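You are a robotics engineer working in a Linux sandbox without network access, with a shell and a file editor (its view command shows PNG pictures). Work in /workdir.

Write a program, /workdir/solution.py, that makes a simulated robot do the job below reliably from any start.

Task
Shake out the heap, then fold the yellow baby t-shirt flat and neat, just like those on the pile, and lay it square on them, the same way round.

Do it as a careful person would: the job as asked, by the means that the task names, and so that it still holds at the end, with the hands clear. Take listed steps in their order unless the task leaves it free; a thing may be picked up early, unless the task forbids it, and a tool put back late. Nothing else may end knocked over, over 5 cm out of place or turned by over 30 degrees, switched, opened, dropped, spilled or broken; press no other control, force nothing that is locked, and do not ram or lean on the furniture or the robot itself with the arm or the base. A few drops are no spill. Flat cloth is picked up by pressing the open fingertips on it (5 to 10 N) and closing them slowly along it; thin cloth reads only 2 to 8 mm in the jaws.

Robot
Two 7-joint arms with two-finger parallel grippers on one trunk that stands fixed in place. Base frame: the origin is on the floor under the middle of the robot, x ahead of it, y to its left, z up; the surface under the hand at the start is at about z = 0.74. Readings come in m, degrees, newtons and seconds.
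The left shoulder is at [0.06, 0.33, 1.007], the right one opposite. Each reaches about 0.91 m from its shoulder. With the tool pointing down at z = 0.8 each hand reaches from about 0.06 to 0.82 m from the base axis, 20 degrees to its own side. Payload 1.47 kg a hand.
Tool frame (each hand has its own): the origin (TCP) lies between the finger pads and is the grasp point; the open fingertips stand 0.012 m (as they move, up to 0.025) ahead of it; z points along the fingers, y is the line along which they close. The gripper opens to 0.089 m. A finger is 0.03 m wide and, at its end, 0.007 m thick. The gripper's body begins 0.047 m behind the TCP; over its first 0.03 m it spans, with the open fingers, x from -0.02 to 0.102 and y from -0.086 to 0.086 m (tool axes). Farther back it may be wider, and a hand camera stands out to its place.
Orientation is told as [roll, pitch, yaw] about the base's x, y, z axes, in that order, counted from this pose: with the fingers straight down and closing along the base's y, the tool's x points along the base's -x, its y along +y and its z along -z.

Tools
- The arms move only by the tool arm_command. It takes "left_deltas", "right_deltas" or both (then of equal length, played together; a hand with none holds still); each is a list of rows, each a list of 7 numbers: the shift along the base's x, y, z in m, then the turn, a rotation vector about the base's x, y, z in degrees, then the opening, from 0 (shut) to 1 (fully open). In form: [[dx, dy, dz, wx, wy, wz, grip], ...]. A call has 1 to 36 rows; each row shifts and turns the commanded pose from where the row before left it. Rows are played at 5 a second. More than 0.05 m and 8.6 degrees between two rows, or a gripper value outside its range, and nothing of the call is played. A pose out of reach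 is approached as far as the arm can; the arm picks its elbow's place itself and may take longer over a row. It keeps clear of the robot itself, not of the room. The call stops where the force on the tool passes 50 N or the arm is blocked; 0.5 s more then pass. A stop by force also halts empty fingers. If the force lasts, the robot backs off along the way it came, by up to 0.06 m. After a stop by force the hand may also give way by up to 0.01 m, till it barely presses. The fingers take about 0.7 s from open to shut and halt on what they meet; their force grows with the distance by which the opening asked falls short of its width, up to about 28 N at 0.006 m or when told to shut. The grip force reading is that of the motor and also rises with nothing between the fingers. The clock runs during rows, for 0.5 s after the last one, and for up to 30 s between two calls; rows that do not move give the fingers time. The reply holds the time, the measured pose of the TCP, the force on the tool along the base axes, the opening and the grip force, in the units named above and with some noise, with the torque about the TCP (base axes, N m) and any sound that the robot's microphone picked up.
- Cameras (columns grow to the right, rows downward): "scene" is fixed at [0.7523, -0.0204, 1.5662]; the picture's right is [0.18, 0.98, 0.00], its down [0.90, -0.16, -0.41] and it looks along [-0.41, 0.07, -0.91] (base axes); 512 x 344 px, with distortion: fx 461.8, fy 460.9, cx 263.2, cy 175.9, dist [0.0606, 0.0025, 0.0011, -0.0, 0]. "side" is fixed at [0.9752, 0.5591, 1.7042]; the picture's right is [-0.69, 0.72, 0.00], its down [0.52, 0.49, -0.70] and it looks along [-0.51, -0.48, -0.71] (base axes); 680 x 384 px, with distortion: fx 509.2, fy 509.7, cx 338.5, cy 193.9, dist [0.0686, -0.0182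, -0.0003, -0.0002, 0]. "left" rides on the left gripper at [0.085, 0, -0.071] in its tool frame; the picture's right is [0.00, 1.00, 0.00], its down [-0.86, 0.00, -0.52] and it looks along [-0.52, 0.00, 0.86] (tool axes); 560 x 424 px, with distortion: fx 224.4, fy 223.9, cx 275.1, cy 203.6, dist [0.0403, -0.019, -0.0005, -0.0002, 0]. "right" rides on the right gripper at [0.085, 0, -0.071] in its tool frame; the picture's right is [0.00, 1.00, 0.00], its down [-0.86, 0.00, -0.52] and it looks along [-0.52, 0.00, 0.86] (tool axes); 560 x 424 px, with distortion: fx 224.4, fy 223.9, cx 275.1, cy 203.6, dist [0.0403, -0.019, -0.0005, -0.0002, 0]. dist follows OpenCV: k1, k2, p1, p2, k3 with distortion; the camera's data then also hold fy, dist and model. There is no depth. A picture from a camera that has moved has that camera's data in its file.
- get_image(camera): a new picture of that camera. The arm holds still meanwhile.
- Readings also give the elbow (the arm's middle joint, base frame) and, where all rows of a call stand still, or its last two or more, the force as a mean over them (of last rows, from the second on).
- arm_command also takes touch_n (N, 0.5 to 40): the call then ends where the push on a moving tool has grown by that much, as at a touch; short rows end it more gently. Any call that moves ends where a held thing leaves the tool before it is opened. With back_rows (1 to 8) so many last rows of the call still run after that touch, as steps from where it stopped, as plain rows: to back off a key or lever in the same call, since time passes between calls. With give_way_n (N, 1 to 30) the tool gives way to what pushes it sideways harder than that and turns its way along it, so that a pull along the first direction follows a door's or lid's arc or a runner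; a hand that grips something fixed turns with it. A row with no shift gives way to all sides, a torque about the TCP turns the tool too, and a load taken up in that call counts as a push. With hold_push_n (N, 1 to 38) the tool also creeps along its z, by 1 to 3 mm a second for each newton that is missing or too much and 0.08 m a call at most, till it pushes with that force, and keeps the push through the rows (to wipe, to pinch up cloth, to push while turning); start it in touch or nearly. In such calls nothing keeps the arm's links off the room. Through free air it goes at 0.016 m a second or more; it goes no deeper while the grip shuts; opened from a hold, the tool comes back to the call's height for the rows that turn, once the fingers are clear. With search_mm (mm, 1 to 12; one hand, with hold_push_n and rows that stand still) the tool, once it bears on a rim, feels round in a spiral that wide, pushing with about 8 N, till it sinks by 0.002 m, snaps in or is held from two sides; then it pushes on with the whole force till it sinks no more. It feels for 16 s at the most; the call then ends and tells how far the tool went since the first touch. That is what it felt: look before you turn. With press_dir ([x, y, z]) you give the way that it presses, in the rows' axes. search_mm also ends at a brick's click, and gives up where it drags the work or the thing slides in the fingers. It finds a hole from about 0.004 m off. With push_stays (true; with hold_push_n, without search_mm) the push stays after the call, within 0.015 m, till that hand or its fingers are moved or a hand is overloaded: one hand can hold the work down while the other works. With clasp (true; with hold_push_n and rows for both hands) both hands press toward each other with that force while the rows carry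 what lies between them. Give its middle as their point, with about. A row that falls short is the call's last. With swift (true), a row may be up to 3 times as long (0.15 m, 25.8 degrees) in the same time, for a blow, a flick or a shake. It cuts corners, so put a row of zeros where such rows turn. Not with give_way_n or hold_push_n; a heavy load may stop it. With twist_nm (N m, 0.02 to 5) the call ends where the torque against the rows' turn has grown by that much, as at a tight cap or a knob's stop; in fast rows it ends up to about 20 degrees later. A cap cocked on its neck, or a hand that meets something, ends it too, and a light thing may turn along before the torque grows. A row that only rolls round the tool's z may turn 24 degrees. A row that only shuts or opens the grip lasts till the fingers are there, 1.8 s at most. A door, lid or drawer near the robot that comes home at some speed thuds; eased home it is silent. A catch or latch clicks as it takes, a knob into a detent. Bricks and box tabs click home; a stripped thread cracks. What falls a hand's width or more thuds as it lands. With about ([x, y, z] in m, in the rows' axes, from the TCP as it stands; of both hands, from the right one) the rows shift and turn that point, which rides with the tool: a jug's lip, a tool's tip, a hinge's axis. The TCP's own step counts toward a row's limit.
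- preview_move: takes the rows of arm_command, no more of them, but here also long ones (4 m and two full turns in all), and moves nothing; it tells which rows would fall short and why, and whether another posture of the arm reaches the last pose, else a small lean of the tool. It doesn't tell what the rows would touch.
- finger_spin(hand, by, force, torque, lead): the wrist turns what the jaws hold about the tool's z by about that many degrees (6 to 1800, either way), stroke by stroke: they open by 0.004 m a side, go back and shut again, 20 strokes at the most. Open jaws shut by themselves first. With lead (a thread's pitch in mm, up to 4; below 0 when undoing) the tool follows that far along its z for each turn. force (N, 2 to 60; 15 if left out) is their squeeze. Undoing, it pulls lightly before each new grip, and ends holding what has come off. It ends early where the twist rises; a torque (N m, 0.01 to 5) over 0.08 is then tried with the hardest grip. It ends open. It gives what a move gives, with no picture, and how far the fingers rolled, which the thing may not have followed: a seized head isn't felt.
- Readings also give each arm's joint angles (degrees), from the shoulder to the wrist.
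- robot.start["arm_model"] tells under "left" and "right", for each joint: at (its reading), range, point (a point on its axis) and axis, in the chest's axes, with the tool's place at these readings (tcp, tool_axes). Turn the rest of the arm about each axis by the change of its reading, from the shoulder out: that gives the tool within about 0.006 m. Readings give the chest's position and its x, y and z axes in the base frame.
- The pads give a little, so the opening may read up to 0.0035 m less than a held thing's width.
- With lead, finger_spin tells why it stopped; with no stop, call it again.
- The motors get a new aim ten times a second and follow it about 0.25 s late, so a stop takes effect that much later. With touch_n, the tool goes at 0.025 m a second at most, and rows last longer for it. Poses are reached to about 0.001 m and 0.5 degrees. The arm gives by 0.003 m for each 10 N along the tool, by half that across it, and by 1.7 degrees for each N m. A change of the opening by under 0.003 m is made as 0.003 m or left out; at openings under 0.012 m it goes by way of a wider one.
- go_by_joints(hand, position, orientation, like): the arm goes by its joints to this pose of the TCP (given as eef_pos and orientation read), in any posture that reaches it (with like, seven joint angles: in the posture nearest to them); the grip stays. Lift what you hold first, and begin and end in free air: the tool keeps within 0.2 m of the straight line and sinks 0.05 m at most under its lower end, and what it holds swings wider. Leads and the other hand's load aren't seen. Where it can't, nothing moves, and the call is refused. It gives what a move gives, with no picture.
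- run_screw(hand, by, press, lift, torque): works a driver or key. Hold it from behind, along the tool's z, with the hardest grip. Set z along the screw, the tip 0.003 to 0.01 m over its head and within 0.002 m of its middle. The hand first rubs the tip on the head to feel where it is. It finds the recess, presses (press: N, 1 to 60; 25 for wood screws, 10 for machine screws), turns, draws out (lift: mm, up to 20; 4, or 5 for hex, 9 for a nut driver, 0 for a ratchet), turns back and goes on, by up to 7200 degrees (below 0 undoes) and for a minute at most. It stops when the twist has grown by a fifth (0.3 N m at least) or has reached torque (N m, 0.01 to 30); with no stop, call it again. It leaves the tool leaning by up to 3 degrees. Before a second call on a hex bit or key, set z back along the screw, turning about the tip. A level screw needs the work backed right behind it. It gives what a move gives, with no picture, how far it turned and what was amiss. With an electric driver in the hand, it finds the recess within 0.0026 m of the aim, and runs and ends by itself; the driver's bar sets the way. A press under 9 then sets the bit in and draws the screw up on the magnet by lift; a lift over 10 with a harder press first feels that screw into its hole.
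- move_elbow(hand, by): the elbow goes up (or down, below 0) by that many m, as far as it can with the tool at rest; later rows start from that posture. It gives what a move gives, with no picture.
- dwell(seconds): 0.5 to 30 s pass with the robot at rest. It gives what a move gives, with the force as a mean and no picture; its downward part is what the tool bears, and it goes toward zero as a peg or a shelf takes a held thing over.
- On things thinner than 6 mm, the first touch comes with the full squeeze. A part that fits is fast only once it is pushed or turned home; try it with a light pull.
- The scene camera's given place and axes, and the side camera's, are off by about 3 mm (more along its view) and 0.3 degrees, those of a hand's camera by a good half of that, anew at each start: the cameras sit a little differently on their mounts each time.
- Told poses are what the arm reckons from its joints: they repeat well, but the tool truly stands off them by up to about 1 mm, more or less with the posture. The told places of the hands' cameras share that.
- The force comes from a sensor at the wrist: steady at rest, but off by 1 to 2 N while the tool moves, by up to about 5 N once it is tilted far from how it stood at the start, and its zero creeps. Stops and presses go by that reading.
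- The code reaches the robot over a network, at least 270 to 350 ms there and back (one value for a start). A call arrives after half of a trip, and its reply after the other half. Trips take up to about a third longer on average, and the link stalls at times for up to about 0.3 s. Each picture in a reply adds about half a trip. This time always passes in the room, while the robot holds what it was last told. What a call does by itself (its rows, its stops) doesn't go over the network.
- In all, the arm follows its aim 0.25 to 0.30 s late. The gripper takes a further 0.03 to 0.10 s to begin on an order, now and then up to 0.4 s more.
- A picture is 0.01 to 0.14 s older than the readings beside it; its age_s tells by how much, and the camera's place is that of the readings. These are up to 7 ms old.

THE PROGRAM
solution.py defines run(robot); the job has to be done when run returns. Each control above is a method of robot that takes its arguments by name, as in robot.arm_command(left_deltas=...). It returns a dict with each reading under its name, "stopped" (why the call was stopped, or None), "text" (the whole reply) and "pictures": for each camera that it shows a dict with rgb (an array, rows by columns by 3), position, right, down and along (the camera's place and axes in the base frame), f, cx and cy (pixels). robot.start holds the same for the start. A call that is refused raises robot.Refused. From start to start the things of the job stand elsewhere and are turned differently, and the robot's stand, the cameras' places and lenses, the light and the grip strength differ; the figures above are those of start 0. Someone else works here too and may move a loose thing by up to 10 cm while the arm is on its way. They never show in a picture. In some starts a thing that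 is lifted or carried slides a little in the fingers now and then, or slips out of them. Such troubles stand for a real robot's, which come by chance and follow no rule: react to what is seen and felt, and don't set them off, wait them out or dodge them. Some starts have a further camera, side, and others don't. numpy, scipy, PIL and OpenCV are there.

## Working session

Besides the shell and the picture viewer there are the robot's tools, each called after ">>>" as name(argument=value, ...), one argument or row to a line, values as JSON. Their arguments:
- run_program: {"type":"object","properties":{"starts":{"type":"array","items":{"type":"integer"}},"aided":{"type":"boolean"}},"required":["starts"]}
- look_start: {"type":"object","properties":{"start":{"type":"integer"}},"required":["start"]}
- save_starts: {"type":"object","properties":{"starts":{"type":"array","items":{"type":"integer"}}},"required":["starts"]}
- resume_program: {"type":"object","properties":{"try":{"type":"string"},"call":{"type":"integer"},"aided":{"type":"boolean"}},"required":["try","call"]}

Start 0 reads:
time: 0.0
left_eef_pos: [0.4169, 0.201, 1.0658]
left_orientation: [0.0, 0.0, 0.0]
left_wrist_force: [0.0, 0.0, 0.0]
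left_ft_torque: [0.0, 0.0, 0.0]
left_finger_gap: 0.0889
left_finger_force: 0.0
left_joint angles: [93.7, -40.3, -52.7, 118.2, -31.0, 89.2, -130.9]
left_elbow: [0.1121, 0.4922, 1.251]
right_eef_pos: [0.3799, -0.0963, 1.0862]
right_orientation: [-0.1, 0.0, -0.1]
right_wrist_force: [0.0, 0.0, 0.0]
right_ft_torque: [0.0, 0.0, 0.0]
right_finger_gap: 0.0889
right_finger_force: 0.1
right_joint angles: [48.1, -16.1, -10.1, 113.6, -2.9, 82.3, -141.1]
right_elbow: [0.0461, -0.3601, 1.3029]
chest position: [-0.0001, 0.0001, 1.007]
chest axes: [[1.0, -0.0005, 0.0], [0.0005, 1.0, 0.0], [0.0, 0.0, 1.0]]
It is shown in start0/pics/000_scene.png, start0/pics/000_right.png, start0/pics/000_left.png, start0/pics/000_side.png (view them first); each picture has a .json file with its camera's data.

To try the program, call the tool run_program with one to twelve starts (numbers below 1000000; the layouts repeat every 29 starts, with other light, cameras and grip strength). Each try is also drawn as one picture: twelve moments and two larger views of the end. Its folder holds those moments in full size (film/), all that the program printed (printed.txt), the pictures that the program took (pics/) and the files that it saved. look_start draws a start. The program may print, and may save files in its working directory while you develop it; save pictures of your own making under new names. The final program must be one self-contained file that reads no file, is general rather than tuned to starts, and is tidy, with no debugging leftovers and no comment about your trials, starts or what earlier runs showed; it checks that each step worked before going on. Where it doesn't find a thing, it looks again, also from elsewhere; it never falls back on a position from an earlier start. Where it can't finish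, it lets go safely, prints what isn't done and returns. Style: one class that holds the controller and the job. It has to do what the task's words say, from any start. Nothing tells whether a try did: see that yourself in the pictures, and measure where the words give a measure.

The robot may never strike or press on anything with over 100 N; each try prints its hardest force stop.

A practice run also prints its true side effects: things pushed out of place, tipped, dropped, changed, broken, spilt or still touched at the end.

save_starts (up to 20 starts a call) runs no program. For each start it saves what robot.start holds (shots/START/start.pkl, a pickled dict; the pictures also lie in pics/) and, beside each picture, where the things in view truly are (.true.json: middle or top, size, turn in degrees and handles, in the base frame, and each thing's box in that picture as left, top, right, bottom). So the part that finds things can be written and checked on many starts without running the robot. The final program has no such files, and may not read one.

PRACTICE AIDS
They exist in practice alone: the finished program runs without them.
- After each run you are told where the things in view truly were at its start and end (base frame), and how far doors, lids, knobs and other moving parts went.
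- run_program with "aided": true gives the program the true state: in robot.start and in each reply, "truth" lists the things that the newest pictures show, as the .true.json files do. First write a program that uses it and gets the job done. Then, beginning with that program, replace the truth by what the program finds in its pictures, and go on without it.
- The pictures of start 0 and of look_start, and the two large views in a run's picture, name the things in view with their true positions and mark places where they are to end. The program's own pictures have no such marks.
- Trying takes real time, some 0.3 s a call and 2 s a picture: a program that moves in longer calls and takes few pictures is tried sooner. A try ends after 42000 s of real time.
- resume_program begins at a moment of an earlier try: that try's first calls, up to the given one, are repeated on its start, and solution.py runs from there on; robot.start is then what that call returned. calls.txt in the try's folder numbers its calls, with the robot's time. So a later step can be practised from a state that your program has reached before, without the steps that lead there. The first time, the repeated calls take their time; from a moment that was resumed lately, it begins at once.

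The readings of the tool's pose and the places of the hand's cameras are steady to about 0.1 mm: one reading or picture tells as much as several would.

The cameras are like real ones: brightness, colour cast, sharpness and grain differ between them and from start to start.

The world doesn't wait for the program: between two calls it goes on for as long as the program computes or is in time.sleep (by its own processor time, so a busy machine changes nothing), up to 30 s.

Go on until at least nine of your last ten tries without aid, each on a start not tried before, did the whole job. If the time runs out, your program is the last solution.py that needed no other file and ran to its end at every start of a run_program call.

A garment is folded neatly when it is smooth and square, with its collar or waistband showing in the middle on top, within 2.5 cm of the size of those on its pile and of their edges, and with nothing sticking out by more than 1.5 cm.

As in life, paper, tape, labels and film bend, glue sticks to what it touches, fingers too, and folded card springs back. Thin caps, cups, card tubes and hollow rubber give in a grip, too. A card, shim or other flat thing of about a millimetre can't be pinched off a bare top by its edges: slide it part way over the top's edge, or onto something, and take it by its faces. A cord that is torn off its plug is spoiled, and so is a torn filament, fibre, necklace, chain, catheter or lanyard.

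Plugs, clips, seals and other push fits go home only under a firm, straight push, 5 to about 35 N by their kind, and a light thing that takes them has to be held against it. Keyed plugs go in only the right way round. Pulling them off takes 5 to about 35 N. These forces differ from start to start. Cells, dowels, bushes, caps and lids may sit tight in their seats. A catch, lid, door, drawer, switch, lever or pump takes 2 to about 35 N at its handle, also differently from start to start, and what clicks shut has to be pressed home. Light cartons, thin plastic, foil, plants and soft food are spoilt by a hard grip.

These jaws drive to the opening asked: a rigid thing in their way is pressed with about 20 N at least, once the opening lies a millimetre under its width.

```bash
cd /workdir; ls -laR . | head -50; nproc; python3 -c "import sys, numpy, scipy, cv2; print(sys.version, numpy.__version__, scipy.__version__, cv2.__version__)"; for f in start0/pics/*.json; do echo $f; cat $f; echo; done
```

```text
.:
total 16
drwxr-xr-x  4 agent agent 4096 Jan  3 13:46 .
drwxr-xr-x 22 root  root  4096 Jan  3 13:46 ..
drwxr-xr-x  2 agent agent 4096 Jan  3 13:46 pics
drwxr-xr-x  3 agent agent 4096 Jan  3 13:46 start0

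./pics:
total 8
drwxr-xr-x 2 agent agent 4096 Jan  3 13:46 .
drwxr-xr-x 4 agent agent 4096 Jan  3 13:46 ..

./start0:
total 12
drwxr-xr-x 3 agent agent 4096 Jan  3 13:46 .
drwxr-xr-x 4 agent agent 4096 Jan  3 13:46 ..
drwxr-xr-x 2 agent agent 4096 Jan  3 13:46 pics

./start0/pics:
total 1236
drwxr-xr-x 2 agent agent   4096 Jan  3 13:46 .
drwxr-xr-x 3 agent agent   4096 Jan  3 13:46 ..
-rw-r--r-- 1 agent agent    271 Jan  1  1970 000_left.json
-rw-r--r-- 1 agent agent 267558 Jan  1  1970 000_left.png
-rw-r--r-- 1 agent agent    277 Jan  1  1970 000_right.json
-rw-r--r-- 1 agent agent 321539 Jan  1  1970 000_right.png
-rw-r--r-- 1 agent agent    272 Jan  1  1970 000_scene.json
-rw-r--r-- 1 agent agent 264475 Jan  1  1970 000_scene.png
-rw-r--r-- 1 agent agent    276 Jan  1  1970 000_side.json
-rw-r--r-- 1 agent agent 378864 Jan  1  1970 000_side.png
2
3.13.15 (main, Aug  5 2026, 12:25:43) [GCC 15.3.0] 2.3.5 1.16.1 4.12.0
start0/pics/000_left.json
{"position": [0.3332, 0.2022, 1.136], "right": [0.001, 1.0, 0.001], "down": [0.8555, -0.0014, 0.5178], "along": [0.5178, 0.0004, -0.8555], "f": 224.4, "cx": 275.1, "cy": 203.6, "fy": 223.9, "dist": [0.0403, -0.019, -0.0005, -0.0002, 0], "model": "radial", "age_s": 0.032}
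start0/pics/000_right.json
{"position": [0.2949, -0.0967, 1.1557], "right": [0.0019, 1.0, -0.0008], "down": [0.8558, -0.0013, 0.5172], "along": [0.5172, -0.0016, -0.8558], "f": 224.4, "cx": 275.1, "cy": 203.6, "fy": 223.9, "dist": [0.0403, -0.019, -0.0005, -0.0002, 0], "model": "radial", "age_s": 0.041}
start0/pics/000_scene.json
{"position": [0.7523, -0.0204, 1.5662], "right": [0.1795, 0.9838, 0.0], "down": [0.8965, -0.1635, -0.4118], "along": [-0.4052, 0.0739, -0.9113], "f": 461.8, "cx": 263.2, "cy": 175.9, "fy": 460.9, "dist": [0.0606, 0.0025, 0.0011, -0.0, 0], "model": "radial", "age_s": 0.02}
start0/pics/000_side.json
{"position": [0.9752, 0.5591, 1.7042], "right": [-0.69, 0.7238, 0.0], "down": [0.5158, 0.4917, -0.7016], "along": [-0.5078, -0.4841, -0.7126], "f": 509.2, "cx": 338.5, "cy": 193.9, "fy": 509.7, "dist": [0.0686, -0.0182, -0.0003, -0.0002, 0], "model": "radial", "age_s": 0.041}
```

View /workdir/start0/pics/000_scene.png

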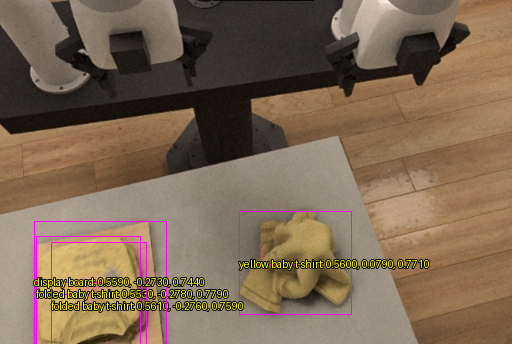

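View /workdir/start0/pics/000_side.png

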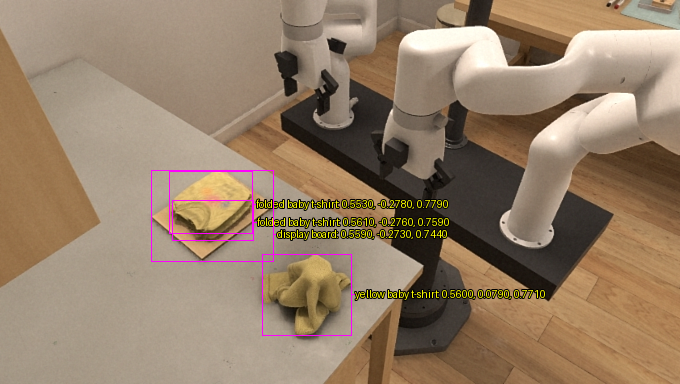

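View /workdir/start0/pics/000_left.png

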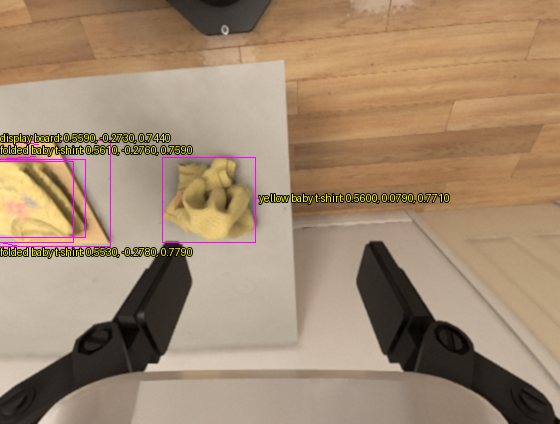

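View /workdir/start0/pics/000_right.png

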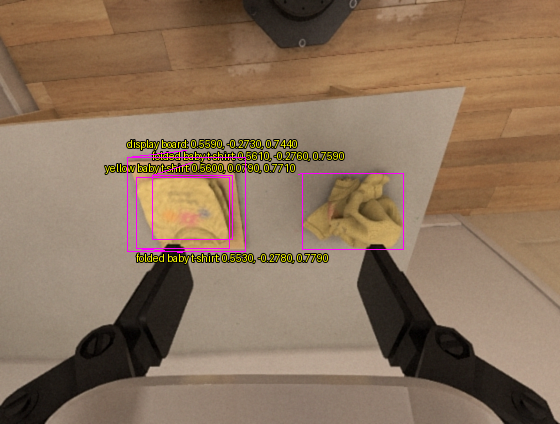

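>>> save_starts(
  starts=[0,1,2,3,4,5,6,7,8,9,10,11,12,13,14,15,16,17,18,19],
)

```text
shots/0: start.pkl, pics/000_scene.true.json, pics/000_right.true.json, pics/000_left.true.json, pics/000_side.true.json
shots/1: start.pkl, pics/000_scene.true.json, pics/000_right.true.json, pics/000_left.true.json, pics/000_side.true.json
shots/2: start.pkl, pics/000_scene.true.json, pics/000_right.true.json, pics/000_left.true.json, pics/000_side.true.json
shots/3: start.pkl, pics/000_scene.true.json, pics/000_right.true.json, pics/000_left.true.json, pics/000_side.true.json
shots/4: start.pkl, pics/000_scene.true.json, pics/000_right.true.json, pics/000_left.true.json, pics/000_side.true.json
shots/5: start.pkl, pics/000_scene.true.json, pics/000_right.true.json, pics/000_left.true.json, pics/000_side.true.json
shots/6: start.pkl, pics/000_scene.true.json, pics/000_right.true.json, pics/000_left.true.json, pics/000_side.true.json
shots/7: start.pkl, pics/000_scene.true.json, pics/000_right.true.json, pics/000_left.true.json, pics/000_side.true.json
shots/8: start.pkl, pics/000_scene.true.json, pics/000_right.true.json, pics/000_left.true.json, pics/000_side.true.json
shots/9: start.pkl, pics/000_scene.true.json, pics/000_right.true.json, pics/000_left.true.json, pics/000_side.true.json
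shots/10: start.pkl, pics/000_scene.true.json, pics/000_right.true.json, pics/000_left.true.json, pics/000_side.true.json
shots/11: start.pkl, pics/000_scene.true.json, pics/000_right.true.json, pics/000_left.true.json, pics/000_side.true.json
shots/12: start.pkl, pics/000_scene.true.json, pics/000_right.true.json, pics/000_left.true.json, pics/000_side.true.json
shots/13: start.pkl, pics/000_scene.true.json, pics/000_right.true.json, pics/000_left.true.json, pics/000_side.true.json
shots/14: start.pkl, pics/000_scene.true.json, pics/000_right.true.json, pics/000_left.true.json, pics/000_side.true.json
shots/15: start.pkl, pics/000_scene.true.json, pics/000_right.true.json, pics/000_left.true.json, pics/000_side.true.json
shots/16: start.pkl, pics/000_scene.true.json, pics/000_right.true.json, pics/000_left.true.json, pics/000_side.true.json
shots/17: start.pkl, pics/000_scene.true.json, pics/000_right.true.json, pics/000_left.true.json, pics/000_side.true.json
shots/18: start.pkl, pics/000_scene.true.json, pics/000_right.true.json, pics/000_left.true.json, pics/000_side.true.json
shots/19: start.pkl, pics/000_scene.true.json, pics/000_right.true.json, pics/000_left.true.json, pics/000_side.true.json
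```

>>> look_start(
  start=1,
)

```text
time: 0.0
left_eef_pos: [0.4603, 0.271, 0.9803]
left_orientation: [0.0, 0.0, 0.0]
left_wrist_force: [0.0, 0.0, 0.0]
left_ft_torque: [0.0, 0.0, 0.0]
left_finger_gap: 0.0888
left_finger_force: 0.0
left_joint angles: [73.4, -25.8, -57.2, 127.3, -23.1, 69.0, -152.2]
left_elbow: [0.0731, 0.4399, 1.2831]
right_eef_pos: [0.4514, -0.101, 1.0227]
right_orientation: [0.0, -0.1, 0.0]
right_wrist_force: [0.0, 0.0, 0.0]
right_ft_torque: [0.0, 0.0, 0.0]
right_finger_gap: 0.0888
right_finger_force: 0.1
right_joint angles: [26.6, -4.8, 3.6, 113.1, 0.3, 71.7, -149.9]
right_elbow: [0.0831, -0.315, 1.3029]
chest position: [0.0001, -0.0, 1.0068]
chest axes: [[1.0, -0.0002, 0.0], [0.0002, 1.0, 0.0], [0.0, 0.0, 1.0]]
pictures: runs/002_start1/pics/000_scene.png, runs/002_start1/pics/000_right.png, runs/002_start1/pics/000_left.png, runs/002_start1/pics/000_side.png
```

>>> save_starts(
  starts=[20,21,22,23,24,25,26,27,28,29,30,31,32,33,34,35,36,37,38,39],
)

```text
shots/20: start.pkl, pics/000_scene.true.json, pics/000_right.true.json, pics/000_left.true.json, pics/000_side.true.json
shots/21: start.pkl, pics/000_scene.true.json, pics/000_right.true.json, pics/000_left.true.json, pics/000_side.true.json
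shots/22: start.pkl, pics/000_scene.true.json, pics/000_right.true.json, pics/000_left.true.json, pics/000_side.true.json
shots/23: start.pkl, pics/000_scene.true.json, pics/000_right.true.json, pics/000_left.true.json, pics/000_side.true.json
shots/24: start.pkl, pics/000_scene.true.json, pics/000_right.true.json, pics/000_left.true.json, pics/000_side.true.json
shots/25: start.pkl, pics/000_scene.true.json, pics/000_right.true.json, pics/000_left.true.json, pics/000_side.true.json
shots/26: start.pkl, pics/000_scene.true.json, pics/000_right.true.json, pics/000_left.true.json, pics/000_side.true.json
shots/27: start.pkl, pics/000_scene.true.json, pics/000_right.true.json, pics/000_left.true.json, pics/000_side.true.json
shots/28: start.pkl, pics/000_scene.true.json, pics/000_right.true.json, pics/000_left.true.json, pics/000_side.true.json
shots/29: start.pkl, pics/000_scene.true.json, pics/000_right.true.json, pics/000_left.true.json, pics/000_side.true.json
shots/30: start.pkl, pics/000_scene.true.json, pics/000_right.true.json, pics/000_left.true.json, pics/000_side.true.json
shots/31: start.pkl, pics/000_scene.true.json, pics/000_right.true.json, pics/000_left.true.json, pics/000_side.true.json
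shots/32: start.pkl, pics/000_scene.true.json, pics/000_right.true.json, pics/000_left.true.json, pics/000_side.true.json
shots/33: start.pkl, pics/000_scene.true.json, pics/000_right.true.json, pics/000_left.true.json, pics/000_side.true.json
shots/34: start.pkl, pics/000_scene.true.json, pics/000_right.true.json, pics/000_left.true.json, pics/000_side.true.json
shots/35: start.pkl, pics/000_scene.true.json, pics/000_right.true.json, pics/000_left.true.json, pics/000_side.true.json
shots/36: start.pkl, pics/000_scene.true.json, pics/000_right.true.json, pics/000_left.true.json, pics/000_side.true.json
shots/37: start.pkl, pics/000_scene.true.json, pics/000_right.true.json, pics/000_left.true.json, pics/000_side.true.json
shots/38: start.pkl, pics/000_scene.true.json, pics/000_right.true.json, pics/000_left.true.json, pics/000_side.true.json
shots/39: start.pkl, pics/000_scene.true.json, pics/000_right.true.json, pics/000_left.true.json, pics/000_side.true.json
```

```bash
cd /workdir; ls shots/0 shots/0/pics; cat shots/0/pics/000_scene.true.json; echo; python3 -c "
import pickle
d=pickle.load(open('shots/0/start.pkl','rb'))
for k,v in d.items():
    if k=='pictures':
        for c,p in v.items(): print(c,{a:(b.shape if hasattr(b,'shape') and b.ndim>1 else b) for a,b in p.items()})
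    else: print(k, repr(v)[:3000])
"; pip list 2>/dev/null; which gcc g++ cc clang; free -g
```

```text
shots/0:
pics
start.pkl

shots/0/pics:
000_left.json
000_left.png
000_left.true.json
000_right.json
000_right.png
000_right.true.json
000_scene.json
000_scene.png
000_scene.true.json
000_side.json
000_side.png
000_side.true.json
{"time_s": 0.0, "things": [{"name": "yellow baby t-shirt", "centre": [0.56, 0.079, 0.771], "corners": [[0.482, 0.028, 0.75], [0.599, -0.034, 0.743], [0.647, 0.14, 0.747], [0.48, 0.129, 0.745]], "top_z": 0.851, "own_corners": [[0.609, 0.112, 0.742], [0.566, 0.102, 0.742], [0.474, 0.12, 0.744], [0.593, -0.021, 0.741]], "lies_open": 0.25, "neck": [0.482, 0.028, 0.75], "box": [239, 211, 351, 314]}, {"name": "folded baby t-shirt", "centre": [0.553, -0.278, 0.779], "size": [0.163, 0.178, 0.02], "yaw": -87.0, "tilt": 0, "foot_top_z": [0.769, 0.789], "box": [36, 236, 140, 350]}, {"name": "folded baby t-shirt", "centre": [0.561, -0.276, 0.759], "size": [0.163, 0.178, 0.02], "yaw": -89.0, "tilt": 0, "foot_top_z": [0.747, 0.771], "box": [51, 242, 146, 353]}, {"name": "display board", "centre": [0.559, -0.273, 0.744], "size": [0.2, 0.23, 0.009], "yaw": -88.0, "tilt": 0, "foot_top_z": [0.74, 0.749], "box": [34, 221, 166, 355]}]}
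stopped None
text 'time: 0.0\nleft_eef_pos: [0.4169, 0.201, 1.0658]\nleft_orientation: [0.0, 0.0, 0.0]\nleft_wrist_force: [0.0, 0.0, 0.0]\nleft_ft_torque: [0.0, 0.0, 0.0]\nleft_finger_gap: 0.0889\nleft_finger_force: 0.0\nleft_joint angles: [93.7, -40.3, -52.7, 118.2, -31.0, 89.2, -130.9]\nleft_elbow: [0.1121, 0.4922, 1.251]\nright_eef_pos: [0.3799, -0.0963, 1.0862]\nright_orientation: [-0.1, 0.0, -0.1]\nright_wrist_force: [0.0, 0.0, 0.0]\nright_ft_torque: [0.0, 0.0, 0.0]\nright_finger_gap: 0.0889\nright_finger_force: 0.1\nright_joint angles: [48.1, -16.1, -10.1, 113.6, -2.9, 82.3, -141.1]\nright_elbow: [0.0461, -0.3601, 1.3029]\nchest position: [-0.0001, 0.0001, 1.007]\nchest axes: [[1.0, -0.0005, 0.0], [0.0005, 1.0, 0.0], [0.0, 0.0, 1.0]]'
time 0.0
left_eef_pos [0.4169, 0.201, 1.0658]
left_orientation [0.0, 0.0, 0.0]
left_wrist_force [0.0, 0.0, 0.0]
left_ft_torque [0.0, 0.0, 0.0]
left_finger_gap 0.0889
left_finger_force 0.0
left_joint angles [93.7, -40.3, -52.7, 118.2, -31.0, 89.2, -130.9]
left_elbow [0.1121, 0.4922, 1.251]
right_eef_pos [0.3799, -0.0963, 1.0862]
right_orientation [-0.1, 0.0, -0.1]
right_wrist_force [0.0, 0.0, 0.0]
right_ft_torque [0.0, 0.0, 0.0]
right_finger_gap 0.0889
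right_finger_force 0.1
right_joint angles [48.1, -16.1, -10.1, 113.6, -2.9, 82.3, -141.1]
right_elbow [0.0461, -0.3601, 1.3029]
chest position [-0.0001, 0.0001, 1.007]
chest axes [[1.0, -0.0005, 0.0], [0.0005, 1.0, 0.0], [0.0, 0.0, 1.0]]
scene {'position': array([ 0.7523, -0.0204,  1.5662]), 'right': array([0.1795, 0.9838, 0.    ]), 'down': array([ 0.8965, -0.1635, -0.4118]), 'along': array([-0.4052,  0.0739, -0.9113]), 'f': 461.8, 'cx': 263.2, 'cy': 175.9, 'fy': 460.9, 'dist': array([ 0.0606,  0.0025,  0.0011, -0.    ,  0.    ]), 'model': 'radial', 'age_s': 0.02, 'rgb': (344, 512, 3)}
right {'position': array([ 0.2949, -0.0967,  1.1557]), 'right': array([ 1.9e-03,  1.0e+00, -8.0e-04]), 'down': array([ 0.8558, -0.0013,  0.5172]), 'along': array([ 0.5172, -0.0016, -0.8558]), 'f': 224.4, 'cx': 275.1, 'cy': 203.6, 'fy': 223.9, 'dist': array([ 0.0403, -0.019 , -0.0005, -0.0002,  0.    ]), 'model': 'radial', 'age_s': 0.041, 'rgb': (424, 560, 3)}
left {'position': array([0.3332, 0.2022, 1.136 ]), 'right': array([0.001, 1.   , 0.001]), 'down': array([ 0.8555, -0.0014,  0.5178]), 'along': array([ 5.178e-01,  4.000e-04, -8.555e-01]), 'f': 224.4, 'cx': 275.1, 'cy': 203.6, 'fy': 223.9, 'dist': array([ 0.0403, -0.019 , -0.0005, -0.0002,  0.    ]), 'model': 'radial', 'age_s': 0.032, 'rgb': (424, 560, 3)}
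side {'position': array([0.9752, 0.5591, 1.7042]), 'right': array([-0.69  ,  0.7238,  0.    ]), 'down': array([ 0.5158,  0.4917, -0.7016]), 'along': array([-0.5078, -0.4841, -0.7126]), 'f': 509.2, 'cx': 338.5, 'cy': 193.9, 'fy': 509.7, 'dist': array([ 0.0686, -0.0182, -0.0003, -0.0002,  0.    ]), 'model': 'radial', 'age_s': 0.041, 'rgb': (384, 680, 3)}
arm_model {'left': {'at': [93.65, -40.33, -52.67, 118.17, -31.01, 89.2, -130.87], 'range': [[-175.0, 175.0], [-116.0, 118.0], [-175.0, 175.0], [-3.0, 181.0], [-175.0, 175.0], [-95.0, 178.0], [-175.0, 175.0]], 'point': [[0.06, 0.33, 0.0], [0.06, 0.33, 0.0], [0.0721, 0.5192, 0.2234], [0.1122, 0.4924, 0.244], [0.367, 0.2587, 0.3057], [0.367, 0.2587, 0.3057], [0.4168, 0.2013, 0.2087]], 'axis': [[0.0, 0.0, -1.0], [0.998, -0.0637, 0.0], [-0.0412, -0.6459, -0.7623], [0.6438, 0.5663, -0.5146], [-0.6541, 0.7562, 0.0139], [0.7563, 0.6542, 0.0006], [-0.0005, -0.0003, 1.0]], 'slides': [False, False, False, False, False, False, False], 'tcp': [0.4168, 0.2013, 0.0589], 'tool_axes': [[-1.0, 0.0001, -0.0005], [0.0001, 1.0, 0.0003], [0.0005, 0.0003, -1.0]]}, 'right': {'at': [48.15, -16.08, -10.12, 113.63, -2.87, 82.31, -141.12], 'range': [[-175.0, 175.0], [-116.0, 118.0], [-175.0, 175.0], [-3.0, 181.0], [-175.0, 175.0], [-95.0, 178.0], [-175.0, 175.0]], 'point': [[0.06, -0.33, 0.0], [0.06, -0.33, 0.0], [0.0058, -0.3905, 0.2815], [0.0459, -0.3596, 0.2959], [0.3209, -0.1434, 0.3262], [0.3209, -0.1434, 0.3262], [0.38, -0.0959, 0.2291]], 'axis': [[0.0, 0.0, 1.0], [-0.7449, 0.6672, 0.0], [-0.1848, -0.2063, 0.9609], [-0.6206, 0.7826, 0.0487], [0.7722, 0.6208, -0.1353], [-0.6267, 0.7793, -0.001], [-0.0006, -0.0018, -1.0]], 'slides': [False, False, False, False, False, False, False], 'tcp': [0.38, -0.0962, 0.0793], 'tool_axes': [[-1.0, 0.0012, 0.0006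], [0.0012, 1.0, -0.0018], [-0.0006, -0.0018, -1.0]]}}
               total        used        free      shared  buff/cache   available
Mem:               3           0           3           0           0           3
Swap:              0           0           0which: no gcc in (/usr/local/sbin:/usr/local/bin:/usr/sbin:/usr/bin:/sbin:/bin)
which: no g++ in (/usr/local/sbin:/usr/local/bin:/usr/sbin:/usr/bin:/sbin:/bin)
which: no cc in (/usr/local/sbin:/usr/local/bin:/usr/sbin:/usr/bin:/sbin:/bin)
which: no clang in (/usr/local/sbin:/usr/local/bin:/usr/sbin:/usr/bin:/sbin:/bin)
```

```bash
cd /workdir; mkdir -p dev viz; cat > dev/mont.py <<'E'
import cv2, numpy as np, sys, json, os, glob
def montage(ims, cols, w=None, labels=None):
    out=[]
    H=max(i.shape[0] for i in ims); W=max(i.shape[1] for i in ims)
    for k,i in enumerate(ims):
        c=np.zeros((H,W,3),np.uint8); c[:i.shape[0],:i.shape[1]]=i
        if w: c=cv2.resize(c,(w,int(H*w/W)),interpolation=cv2.INTER_AREA)
        if labels: cv2.putText(c,str(labels[k]),(4,14),0,0.5,(0,0,255),1)
        out.append(c)
    while len(out)%cols: out.append(np.zeros_like(out[0]))
    return np.vstack([np.hstack(out[r:r+cols]) for r in range(0,len(out),cols)])
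E
python3 -c "
import sys; sys.path.insert(0,'dev')
from mont import *
for cam in ['scene','right']:
  cv2.imwrite(f'viz/all_{cam}.jpg',montage([cv2.imread(f'shots/{s}/pics/000_{cam}.png') for s in range(30)],5,380,list(range(30))))
import pickle
for s in range(40):
    T={}
    for f in glob.glob(f'shots/{s}/pics/*.true.json'):
        for t in json.load(open(f))['things']: T[(t['name'],tuple(t['centre']))]=t
    d=pickle.load(open(f'shots/{s}/start.pkl','rb'))
    print(s,'side' in d['pictures'],d['chest position'][2],[(t['name'][:6],t['centre'],t.get('size'),t.get('yaw')) for t in sorted(T.values(),key=lambda t:(t['name'],t['centre'][2]))])
"
```

```text
0 True 1.007 [('displa', [0.559, -0.273, 0.744], [0.2, 0.23, 0.009], -88.0), ('folded', [0.561, -0.276, 0.759], [0.163, 0.178, 0.02], -89.0), ('folded', [0.553, -0.278, 0.779], [0.163, 0.178, 0.02], -87.0), ('yellow', [0.56, 0.079, 0.771], None, None)]
1 True 1.0068 [('displa', [0.423, -0.289, 0.744], [0.2, 0.23, 0.009], -73.0), ('folded', [0.426, -0.283, 0.759], [0.163, 0.178, 0.02], -74.0), ('folded', [0.419, -0.295, 0.779], [0.163, 0.178, 0.02], -72.0), ('yellow', [0.432, 0.086, 0.762], None, None)]
2 True 1.0069 [('displa', [0.466, -0.309, 0.744], [0.2, 0.23, 0.009], -122.0), ('folded', [0.466, -0.315, 0.759], [0.163, 0.178, 0.02], -123.0), ('folded', [0.459, -0.311, 0.779], [0.163, 0.178, 0.02], -121.0), ('yellow', [0.556, 0.06, 0.762], None, None)]
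3 True 1.007 [('displa', [0.468, -0.287, 0.744], [0.2, 0.23, 0.009], -65.0), ('folded', [0.471, -0.281, 0.759], [0.163, 0.178, 0.02], -67.0), ('folded', [0.465, -0.294, 0.779], [0.163, 0.178, 0.02], -64.0), ('yellow', [0.456, 0.084, 0.771], None, None)]
4 True 1.0067 [('displa', [0.482, -0.331, 0.744], [0.2, 0.23, 0.009], -61.0), ('folded', [0.484, -0.325, 0.759], [0.163, 0.178, 0.02], -62.0), ('folded', [0.48, -0.338, 0.779], [0.163, 0.178, 0.02], -60.0), ('yellow', [0.447, 0.057, 0.762], None, None)]
5 True 1.0069 [('displa', [0.513, -0.429, 0.744], [0.2, 0.23, 0.009], -88.0), ('folded', [0.517, -0.43, 0.759], [0.163, 0.178, 0.02], -90.0), ('folded', [0.508, -0.434, 0.779], [0.163, 0.178, 0.02], -87.0), ('yellow', [0.558, 0.021, 0.762], None, None)]
6 True 1.007 [('displa', [0.476, -0.408, 0.744], [0.2, 0.23, 0.009], -101.0), ('folded', [0.478, -0.416, 0.759], [0.163, 0.178, 0.02], -102.0), ('folded', [0.47, -0.413, 0.779], [0.163, 0.178, 0.02], -99.0), ('yellow', [0.475, 0.016, 0.771], None, None)]
7 True 1.007 [('displa', [0.505, -0.352, 0.744], [0.2, 0.23, 0.009], -117.0), ('folded', [0.506, -0.358, 0.759], [0.163, 0.178, 0.02], -118.0), ('folded', [0.498, -0.354, 0.779], [0.163, 0.178, 0.02], -115.0), ('yellow', [0.566, 0.022, 0.762], None, None)]
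8 True 1.007 [('displa', [0.513, -0.371, 0.744], [0.2, 0.23, 0.009], -117.0), ('folded', [0.513, -0.375, 0.759], [0.163, 0.178, 0.02], -119.0), ('folded', [0.505, -0.373, 0.779], [0.163, 0.178, 0.02], -116.0), ('yellow', [0.461, 0.053, 0.771], None, None)]
9 True 1.007 [('displa', [0.555, -0.345, 0.744], [0.2, 0.23, 0.009], -58.0), ('folded', [0.557, -0.341, 0.759], [0.163, 0.178, 0.02], -59.0), ('folded', [0.553, -0.352, 0.779], [0.163, 0.178, 0.02], -57.0), ('yellow', [0.559, 0.063, 0.762], None, None)]
10 True 1.0072 [('displa', [0.616, -0.358, 0.744], [0.2, 0.23, 0.009], -108.0), ('folded', [0.618, -0.365, 0.759], [0.163, 0.178, 0.02], -109.0), ('folded', [0.609, -0.361, 0.779], [0.163, 0.178, 0.02], -107.0), ('yellow', [0.568, 0.048, 0.762], None, None)]
11 True 1.007 [('displa', [0.528, -0.126, 0.744], [0.2, 0.23, 0.009], -86.0), ('folded', [0.531, -0.129, 0.759], [0.163, 0.178, 0.02], -87.0), ('folded', [0.523, -0.131, 0.779], [0.163, 0.178, 0.02], -84.0), ('yellow', [0.533, 0.302, 0.771], None, None)]
12 True 1.007 [('displa', [0.492, -0.473, 0.744], [0.2, 0.23, 0.009], -98.0), ('folded', [0.495, -0.482, 0.759], [0.163, 0.178, 0.02], -100.0), ('folded', [0.486, -0.477, 0.779], [0.163, 0.178, 0.02], -97.0), ('yellow', [0.512, -0.094, 0.762], None, None)]
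13 True 1.0071 [('displa', [0.54, -0.33, 0.744], [0.2, 0.23, 0.009], -84.0), ('folded', [0.545, -0.326, 0.759], [0.163, 0.178, 0.02], -86.0), ('folded', [0.535, -0.335, 0.779], [0.163, 0.178, 0.02], -83.0), ('yellow', [0.587, 0.014, 0.762], None, None)]
14 True 1.0069 [('displa', [0.549, -0.325, 0.744], [0.2, 0.23, 0.009], -81.0), ('folded', [0.553, -0.324, 0.759], [0.163, 0.178, 0.02], -83.0), ('folded', [0.545, -0.331, 0.779], [0.163, 0.178, 0.02], -80.0), ('yellow', [0.556, 0.092, 0.762], None, None)]
15 True 1.0071 [('displa', [0.557, -0.272, 0.744], [0.2, 0.23, 0.009], -100.0), ('folded', [0.56, -0.282, 0.759], [0.163, 0.178, 0.02], -101.0), ('folded', [0.551, -0.276, 0.779], [0.163, 0.178, 0.02], -99.0), ('yellow', [0.563, 0.093, 0.762], None, None)]
16 True 1.007 [('displa', [0.42, -0.384, 0.744], [0.2, 0.23, 0.009], -102.0), ('folded', [0.422, -0.39, 0.759], [0.163, 0.178, 0.02], -103.0), ('folded', [0.414, -0.388, 0.779], [0.163, 0.178, 0.02], -101.0), ('yellow', [0.518, 0.026, 0.762], None, None)]
17 True 1.0071 [('displa', [0.524, -0.43, 0.744], [0.2, 0.23, 0.009], -79.0), ('folded', [0.528, -0.425, 0.759], [0.163, 0.178, 0.02], -81.0), ('folded', [0.519, -0.436, 0.779], [0.163, 0.178, 0.02], -78.0), ('yellow', [0.531, 0.033, 0.762], None, None)]
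18 True 1.0069 [('displa', [0.58, -0.382, 0.744], [0.2, 0.23, 0.009], -81.0), ('folded', [0.584, -0.377, 0.759], [0.163, 0.178, 0.02], -82.0), ('folded', [0.576, -0.388, 0.779], [0.163, 0.178, 0.02], -80.0), ('yellow', [0.579, 0.039, 0.762], None, None)]
19 True 1.0069 [('displa', [0.562, -0.232, 0.744], [0.2, 0.23, 0.009], -83.0), ('folded', [0.566, -0.232, 0.759], [0.163, 0.178, 0.02], -85.0), ('folded', [0.558, -0.238, 0.779], [0.163, 0.178, 0.02], -82.0), ('yellow', [0.566, 0.098, 0.762], None, None)]
20 True 1.007 [('displa', [0.443, -0.298, 0.744], [0.2, 0.23, 0.009], -90.0), ('folded', [0.448, -0.295, 0.759], [0.163, 0.178, 0.02], -91.0), ('folded', [0.438, -0.303, 0.779], [0.163, 0.178, 0.02], -89.0), ('yellow', [0.478, 0.091, 0.771], None, None)]
21 True 1.0069 [('displa', [0.536, -0.407, 0.744], [0.2, 0.23, 0.009], -87.0), ('folded', [0.539, -0.411, 0.759], [0.163, 0.178, 0.02], -89.0), ('folded', [0.531, -0.412, 0.779], [0.163, 0.178, 0.02], -86.0), ('yellow', [0.545, 0.001, 0.771], None, None)]
22 True 1.0069 [('displa', [0.39, -0.253, 0.744], [0.2, 0.23, 0.009], -60.0), ('folded', [0.392, -0.251, 0.759], [0.163, 0.178, 0.02], -62.0), ('folded', [0.388, -0.26, 0.779], [0.163, 0.178, 0.02], -59.0), ('yellow', [0.412, 0.217, 0.771], None, None)]
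23 True 1.0068 [('folded', [0.508, -0.413, 0.759], [0.163, 0.178, 0.02], -98.0), ('folded', [0.5, -0.416, 0.779], [0.163, 0.178, 0.02], -95.0), ('yellow', [0.549, -0.037, 0.762], None, None)]
24 True 1.007 [('displa', [0.554, -0.403, 0.744], [0.2, 0.23, 0.009], -118.0), ('folded', [0.554, -0.408, 0.759], [0.163, 0.178, 0.02], -120.0), ('folded', [0.547, -0.404, 0.779], [0.163, 0.178, 0.02], -117.0), ('yellow', [0.577, 0.021, 0.771], None, None)]
25 True 1.0069 [('displa', [0.519, -0.312, 0.744], [0.2, 0.23, 0.009], -55.0), ('folded', [0.521, -0.311, 0.759], [0.163, 0.178, 0.02], -57.0), ('folded', [0.518, -0.319, 0.779], [0.163, 0.178, 0.02], -54.0), ('yellow', [0.549, 0.046, 0.762], None, None)]
26 True 1.007 [('displa', [0.502, -0.406, 0.744], [0.2, 0.23, 0.009], -72.0), ('folded', [0.505, -0.4, 0.759], [0.163, 0.178, 0.02], -73.0), ('folded', [0.499, -0.412, 0.779], [0.163, 0.178, 0.02], -70.0), ('yellow', [0.562, -0.037, 0.762], None, None)]
27 True 1.007 [('displa', [0.471, -0.414, 0.744], [0.2, 0.23, 0.009], -108.0), ('folded', [0.473, -0.423, 0.759], [0.163, 0.178, 0.02], -110.0), ('folded', [0.464, -0.417, 0.779], [0.163, 0.178, 0.02], -107.0), ('yellow', [0.468, -0.034, 0.771], None, None)]
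28 True 1.0071 [('displa', [0.562, -0.326, 0.744], [0.2, 0.23, 0.009], -87.0), ('folded', [0.567, -0.325, 0.759], [0.163, 0.178, 0.02], -89.0), ('folded', [0.557, -0.331, 0.779], [0.163, 0.178, 0.02], -86.0), ('yellow', [0.563, 0.042, 0.762], None, None)]
29 True 1.007 [('displa', [0.559, -0.273, 0.744], [0.2, 0.23, 0.009], -88.0), ('folded', [0.561, -0.276, 0.759], [0.163, 0.178, 0.02], -89.0), ('folded', [0.553, -0.278, 0.779], [0.163, 0.178, 0.02], -87.0), ('yellow', [0.56, 0.079, 0.771], None, None)]
30 True 1.0071 [('displa', [0.423, -0.289, 0.744], [0.2, 0.23, 0.009], -73.0), ('folded', [0.426, -0.283, 0.759], [0.163, 0.178, 0.02], -74.0), ('folded', [0.419, -0.295, 0.779], [0.163, 0.178, 0.02], -72.0), ('yellow', [0.432, 0.086, 0.762], None, None)]
31 True 1.007 [('displa', [0.466, -0.309, 0.744], [0.2, 0.23, 0.009], -122.0), ('folded', [0.466, -0.315, 0.759], [0.163, 0.178, 0.02], -123.0), ('folded', [0.459, -0.311, 0.779], [0.163, 0.178, 0.02], -121.0), ('yellow', [0.556, 0.06, 0.762], None, None)]
32 True 1.007 [('displa', [0.468, -0.287, 0.744], [0.2, 0.23, 0.009], -65.0), ('folded', [0.471, -0.281, 0.759], [0.163, 0.178, 0.02], -67.0), ('folded', [0.465, -0.294, 0.779], [0.163, 0.178, 0.02], -64.0), ('yellow', [0.456, 0.084, 0.771], None, None)]
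33 True 1.0071 [('displa', [0.482, -0.331, 0.744], [0.2, 0.23, 0.009], -61.0), ('folded', [0.484, -0.325, 0.759], [0.163, 0.178, 0.02], -62.0), ('folded', [0.48, -0.338, 0.779], [0.163, 0.178, 0.02], -60.0), ('yellow', [0.447, 0.057, 0.762], None, None)]
34 True 1.0071 [('displa', [0.513, -0.429, 0.744], [0.2, 0.23, 0.009], -88.0), ('folded', [0.517, -0.43, 0.759], [0.163, 0.178, 0.02], -90.0), ('folded', [0.508, -0.434, 0.779], [0.163, 0.178, 0.02], -87.0), ('yellow', [0.558, 0.021, 0.762], None, None)]
35 True 1.007 [('displa', [0.476, -0.408, 0.744], [0.2, 0.23, 0.009], -101.0), ('folded', [0.478, -0.416, 0.759], [0.163, 0.178, 0.02], -102.0), ('folded', [0.47, -0.413, 0.779], [0.163, 0.178, 0.02], -99.0), ('yellow', [0.475, 0.016, 0.771], None, None)]
36 True 1.0069 [('displa', [0.505, -0.352, 0.744], [0.2, 0.23, 0.009], -117.0), ('folded', [0.506, -0.358, 0.759], [0.163, 0.178, 0.02], -118.0), ('folded', [0.498, -0.354, 0.779], [0.163, 0.178, 0.02], -115.0), ('yellow', [0.566, 0.022, 0.762], None, None)]
37 True 1.007 [('displa', [0.513, -0.371, 0.744], [0.2, 0.23, 0.009], -117.0), ('folded', [0.513, -0.375, 0.759], [0.163, 0.178, 0.02], -119.0), ('folded', [0.505, -0.373, 0.779], [0.163, 0.178, 0.02], -116.0), ('yellow', [0.461, 0.053, 0.771], None, None)]
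38 True 1.0071 [('displa', [0.555, -0.345, 0.744], [0.2, 0.23, 0.009], -58.0), ('folded', [0.557, -0.341, 0.759], [0.163, 0.178, 0.02], -59.0), ('folded', [0.553, -0.352, 0.779], [0.163, 0.178, 0.02], -57.0), ('yellow', [0.559, 0.063, 0.762], None, None)]
39 True 1.0069 [('displa', [0.616, -0.358, 0.744], [0.2, 0.23, 0.009], -108.0), ('folded', [0.618, -0.365, 0.759], [0.163, 0.178, 0.02], -109.0), ('folded', [0.609, -0.361, 0.779], [0.163, 0.178, 0.02], -107.0), ('yellow', [0.568, 0.048, 0.762], None, None)]
```

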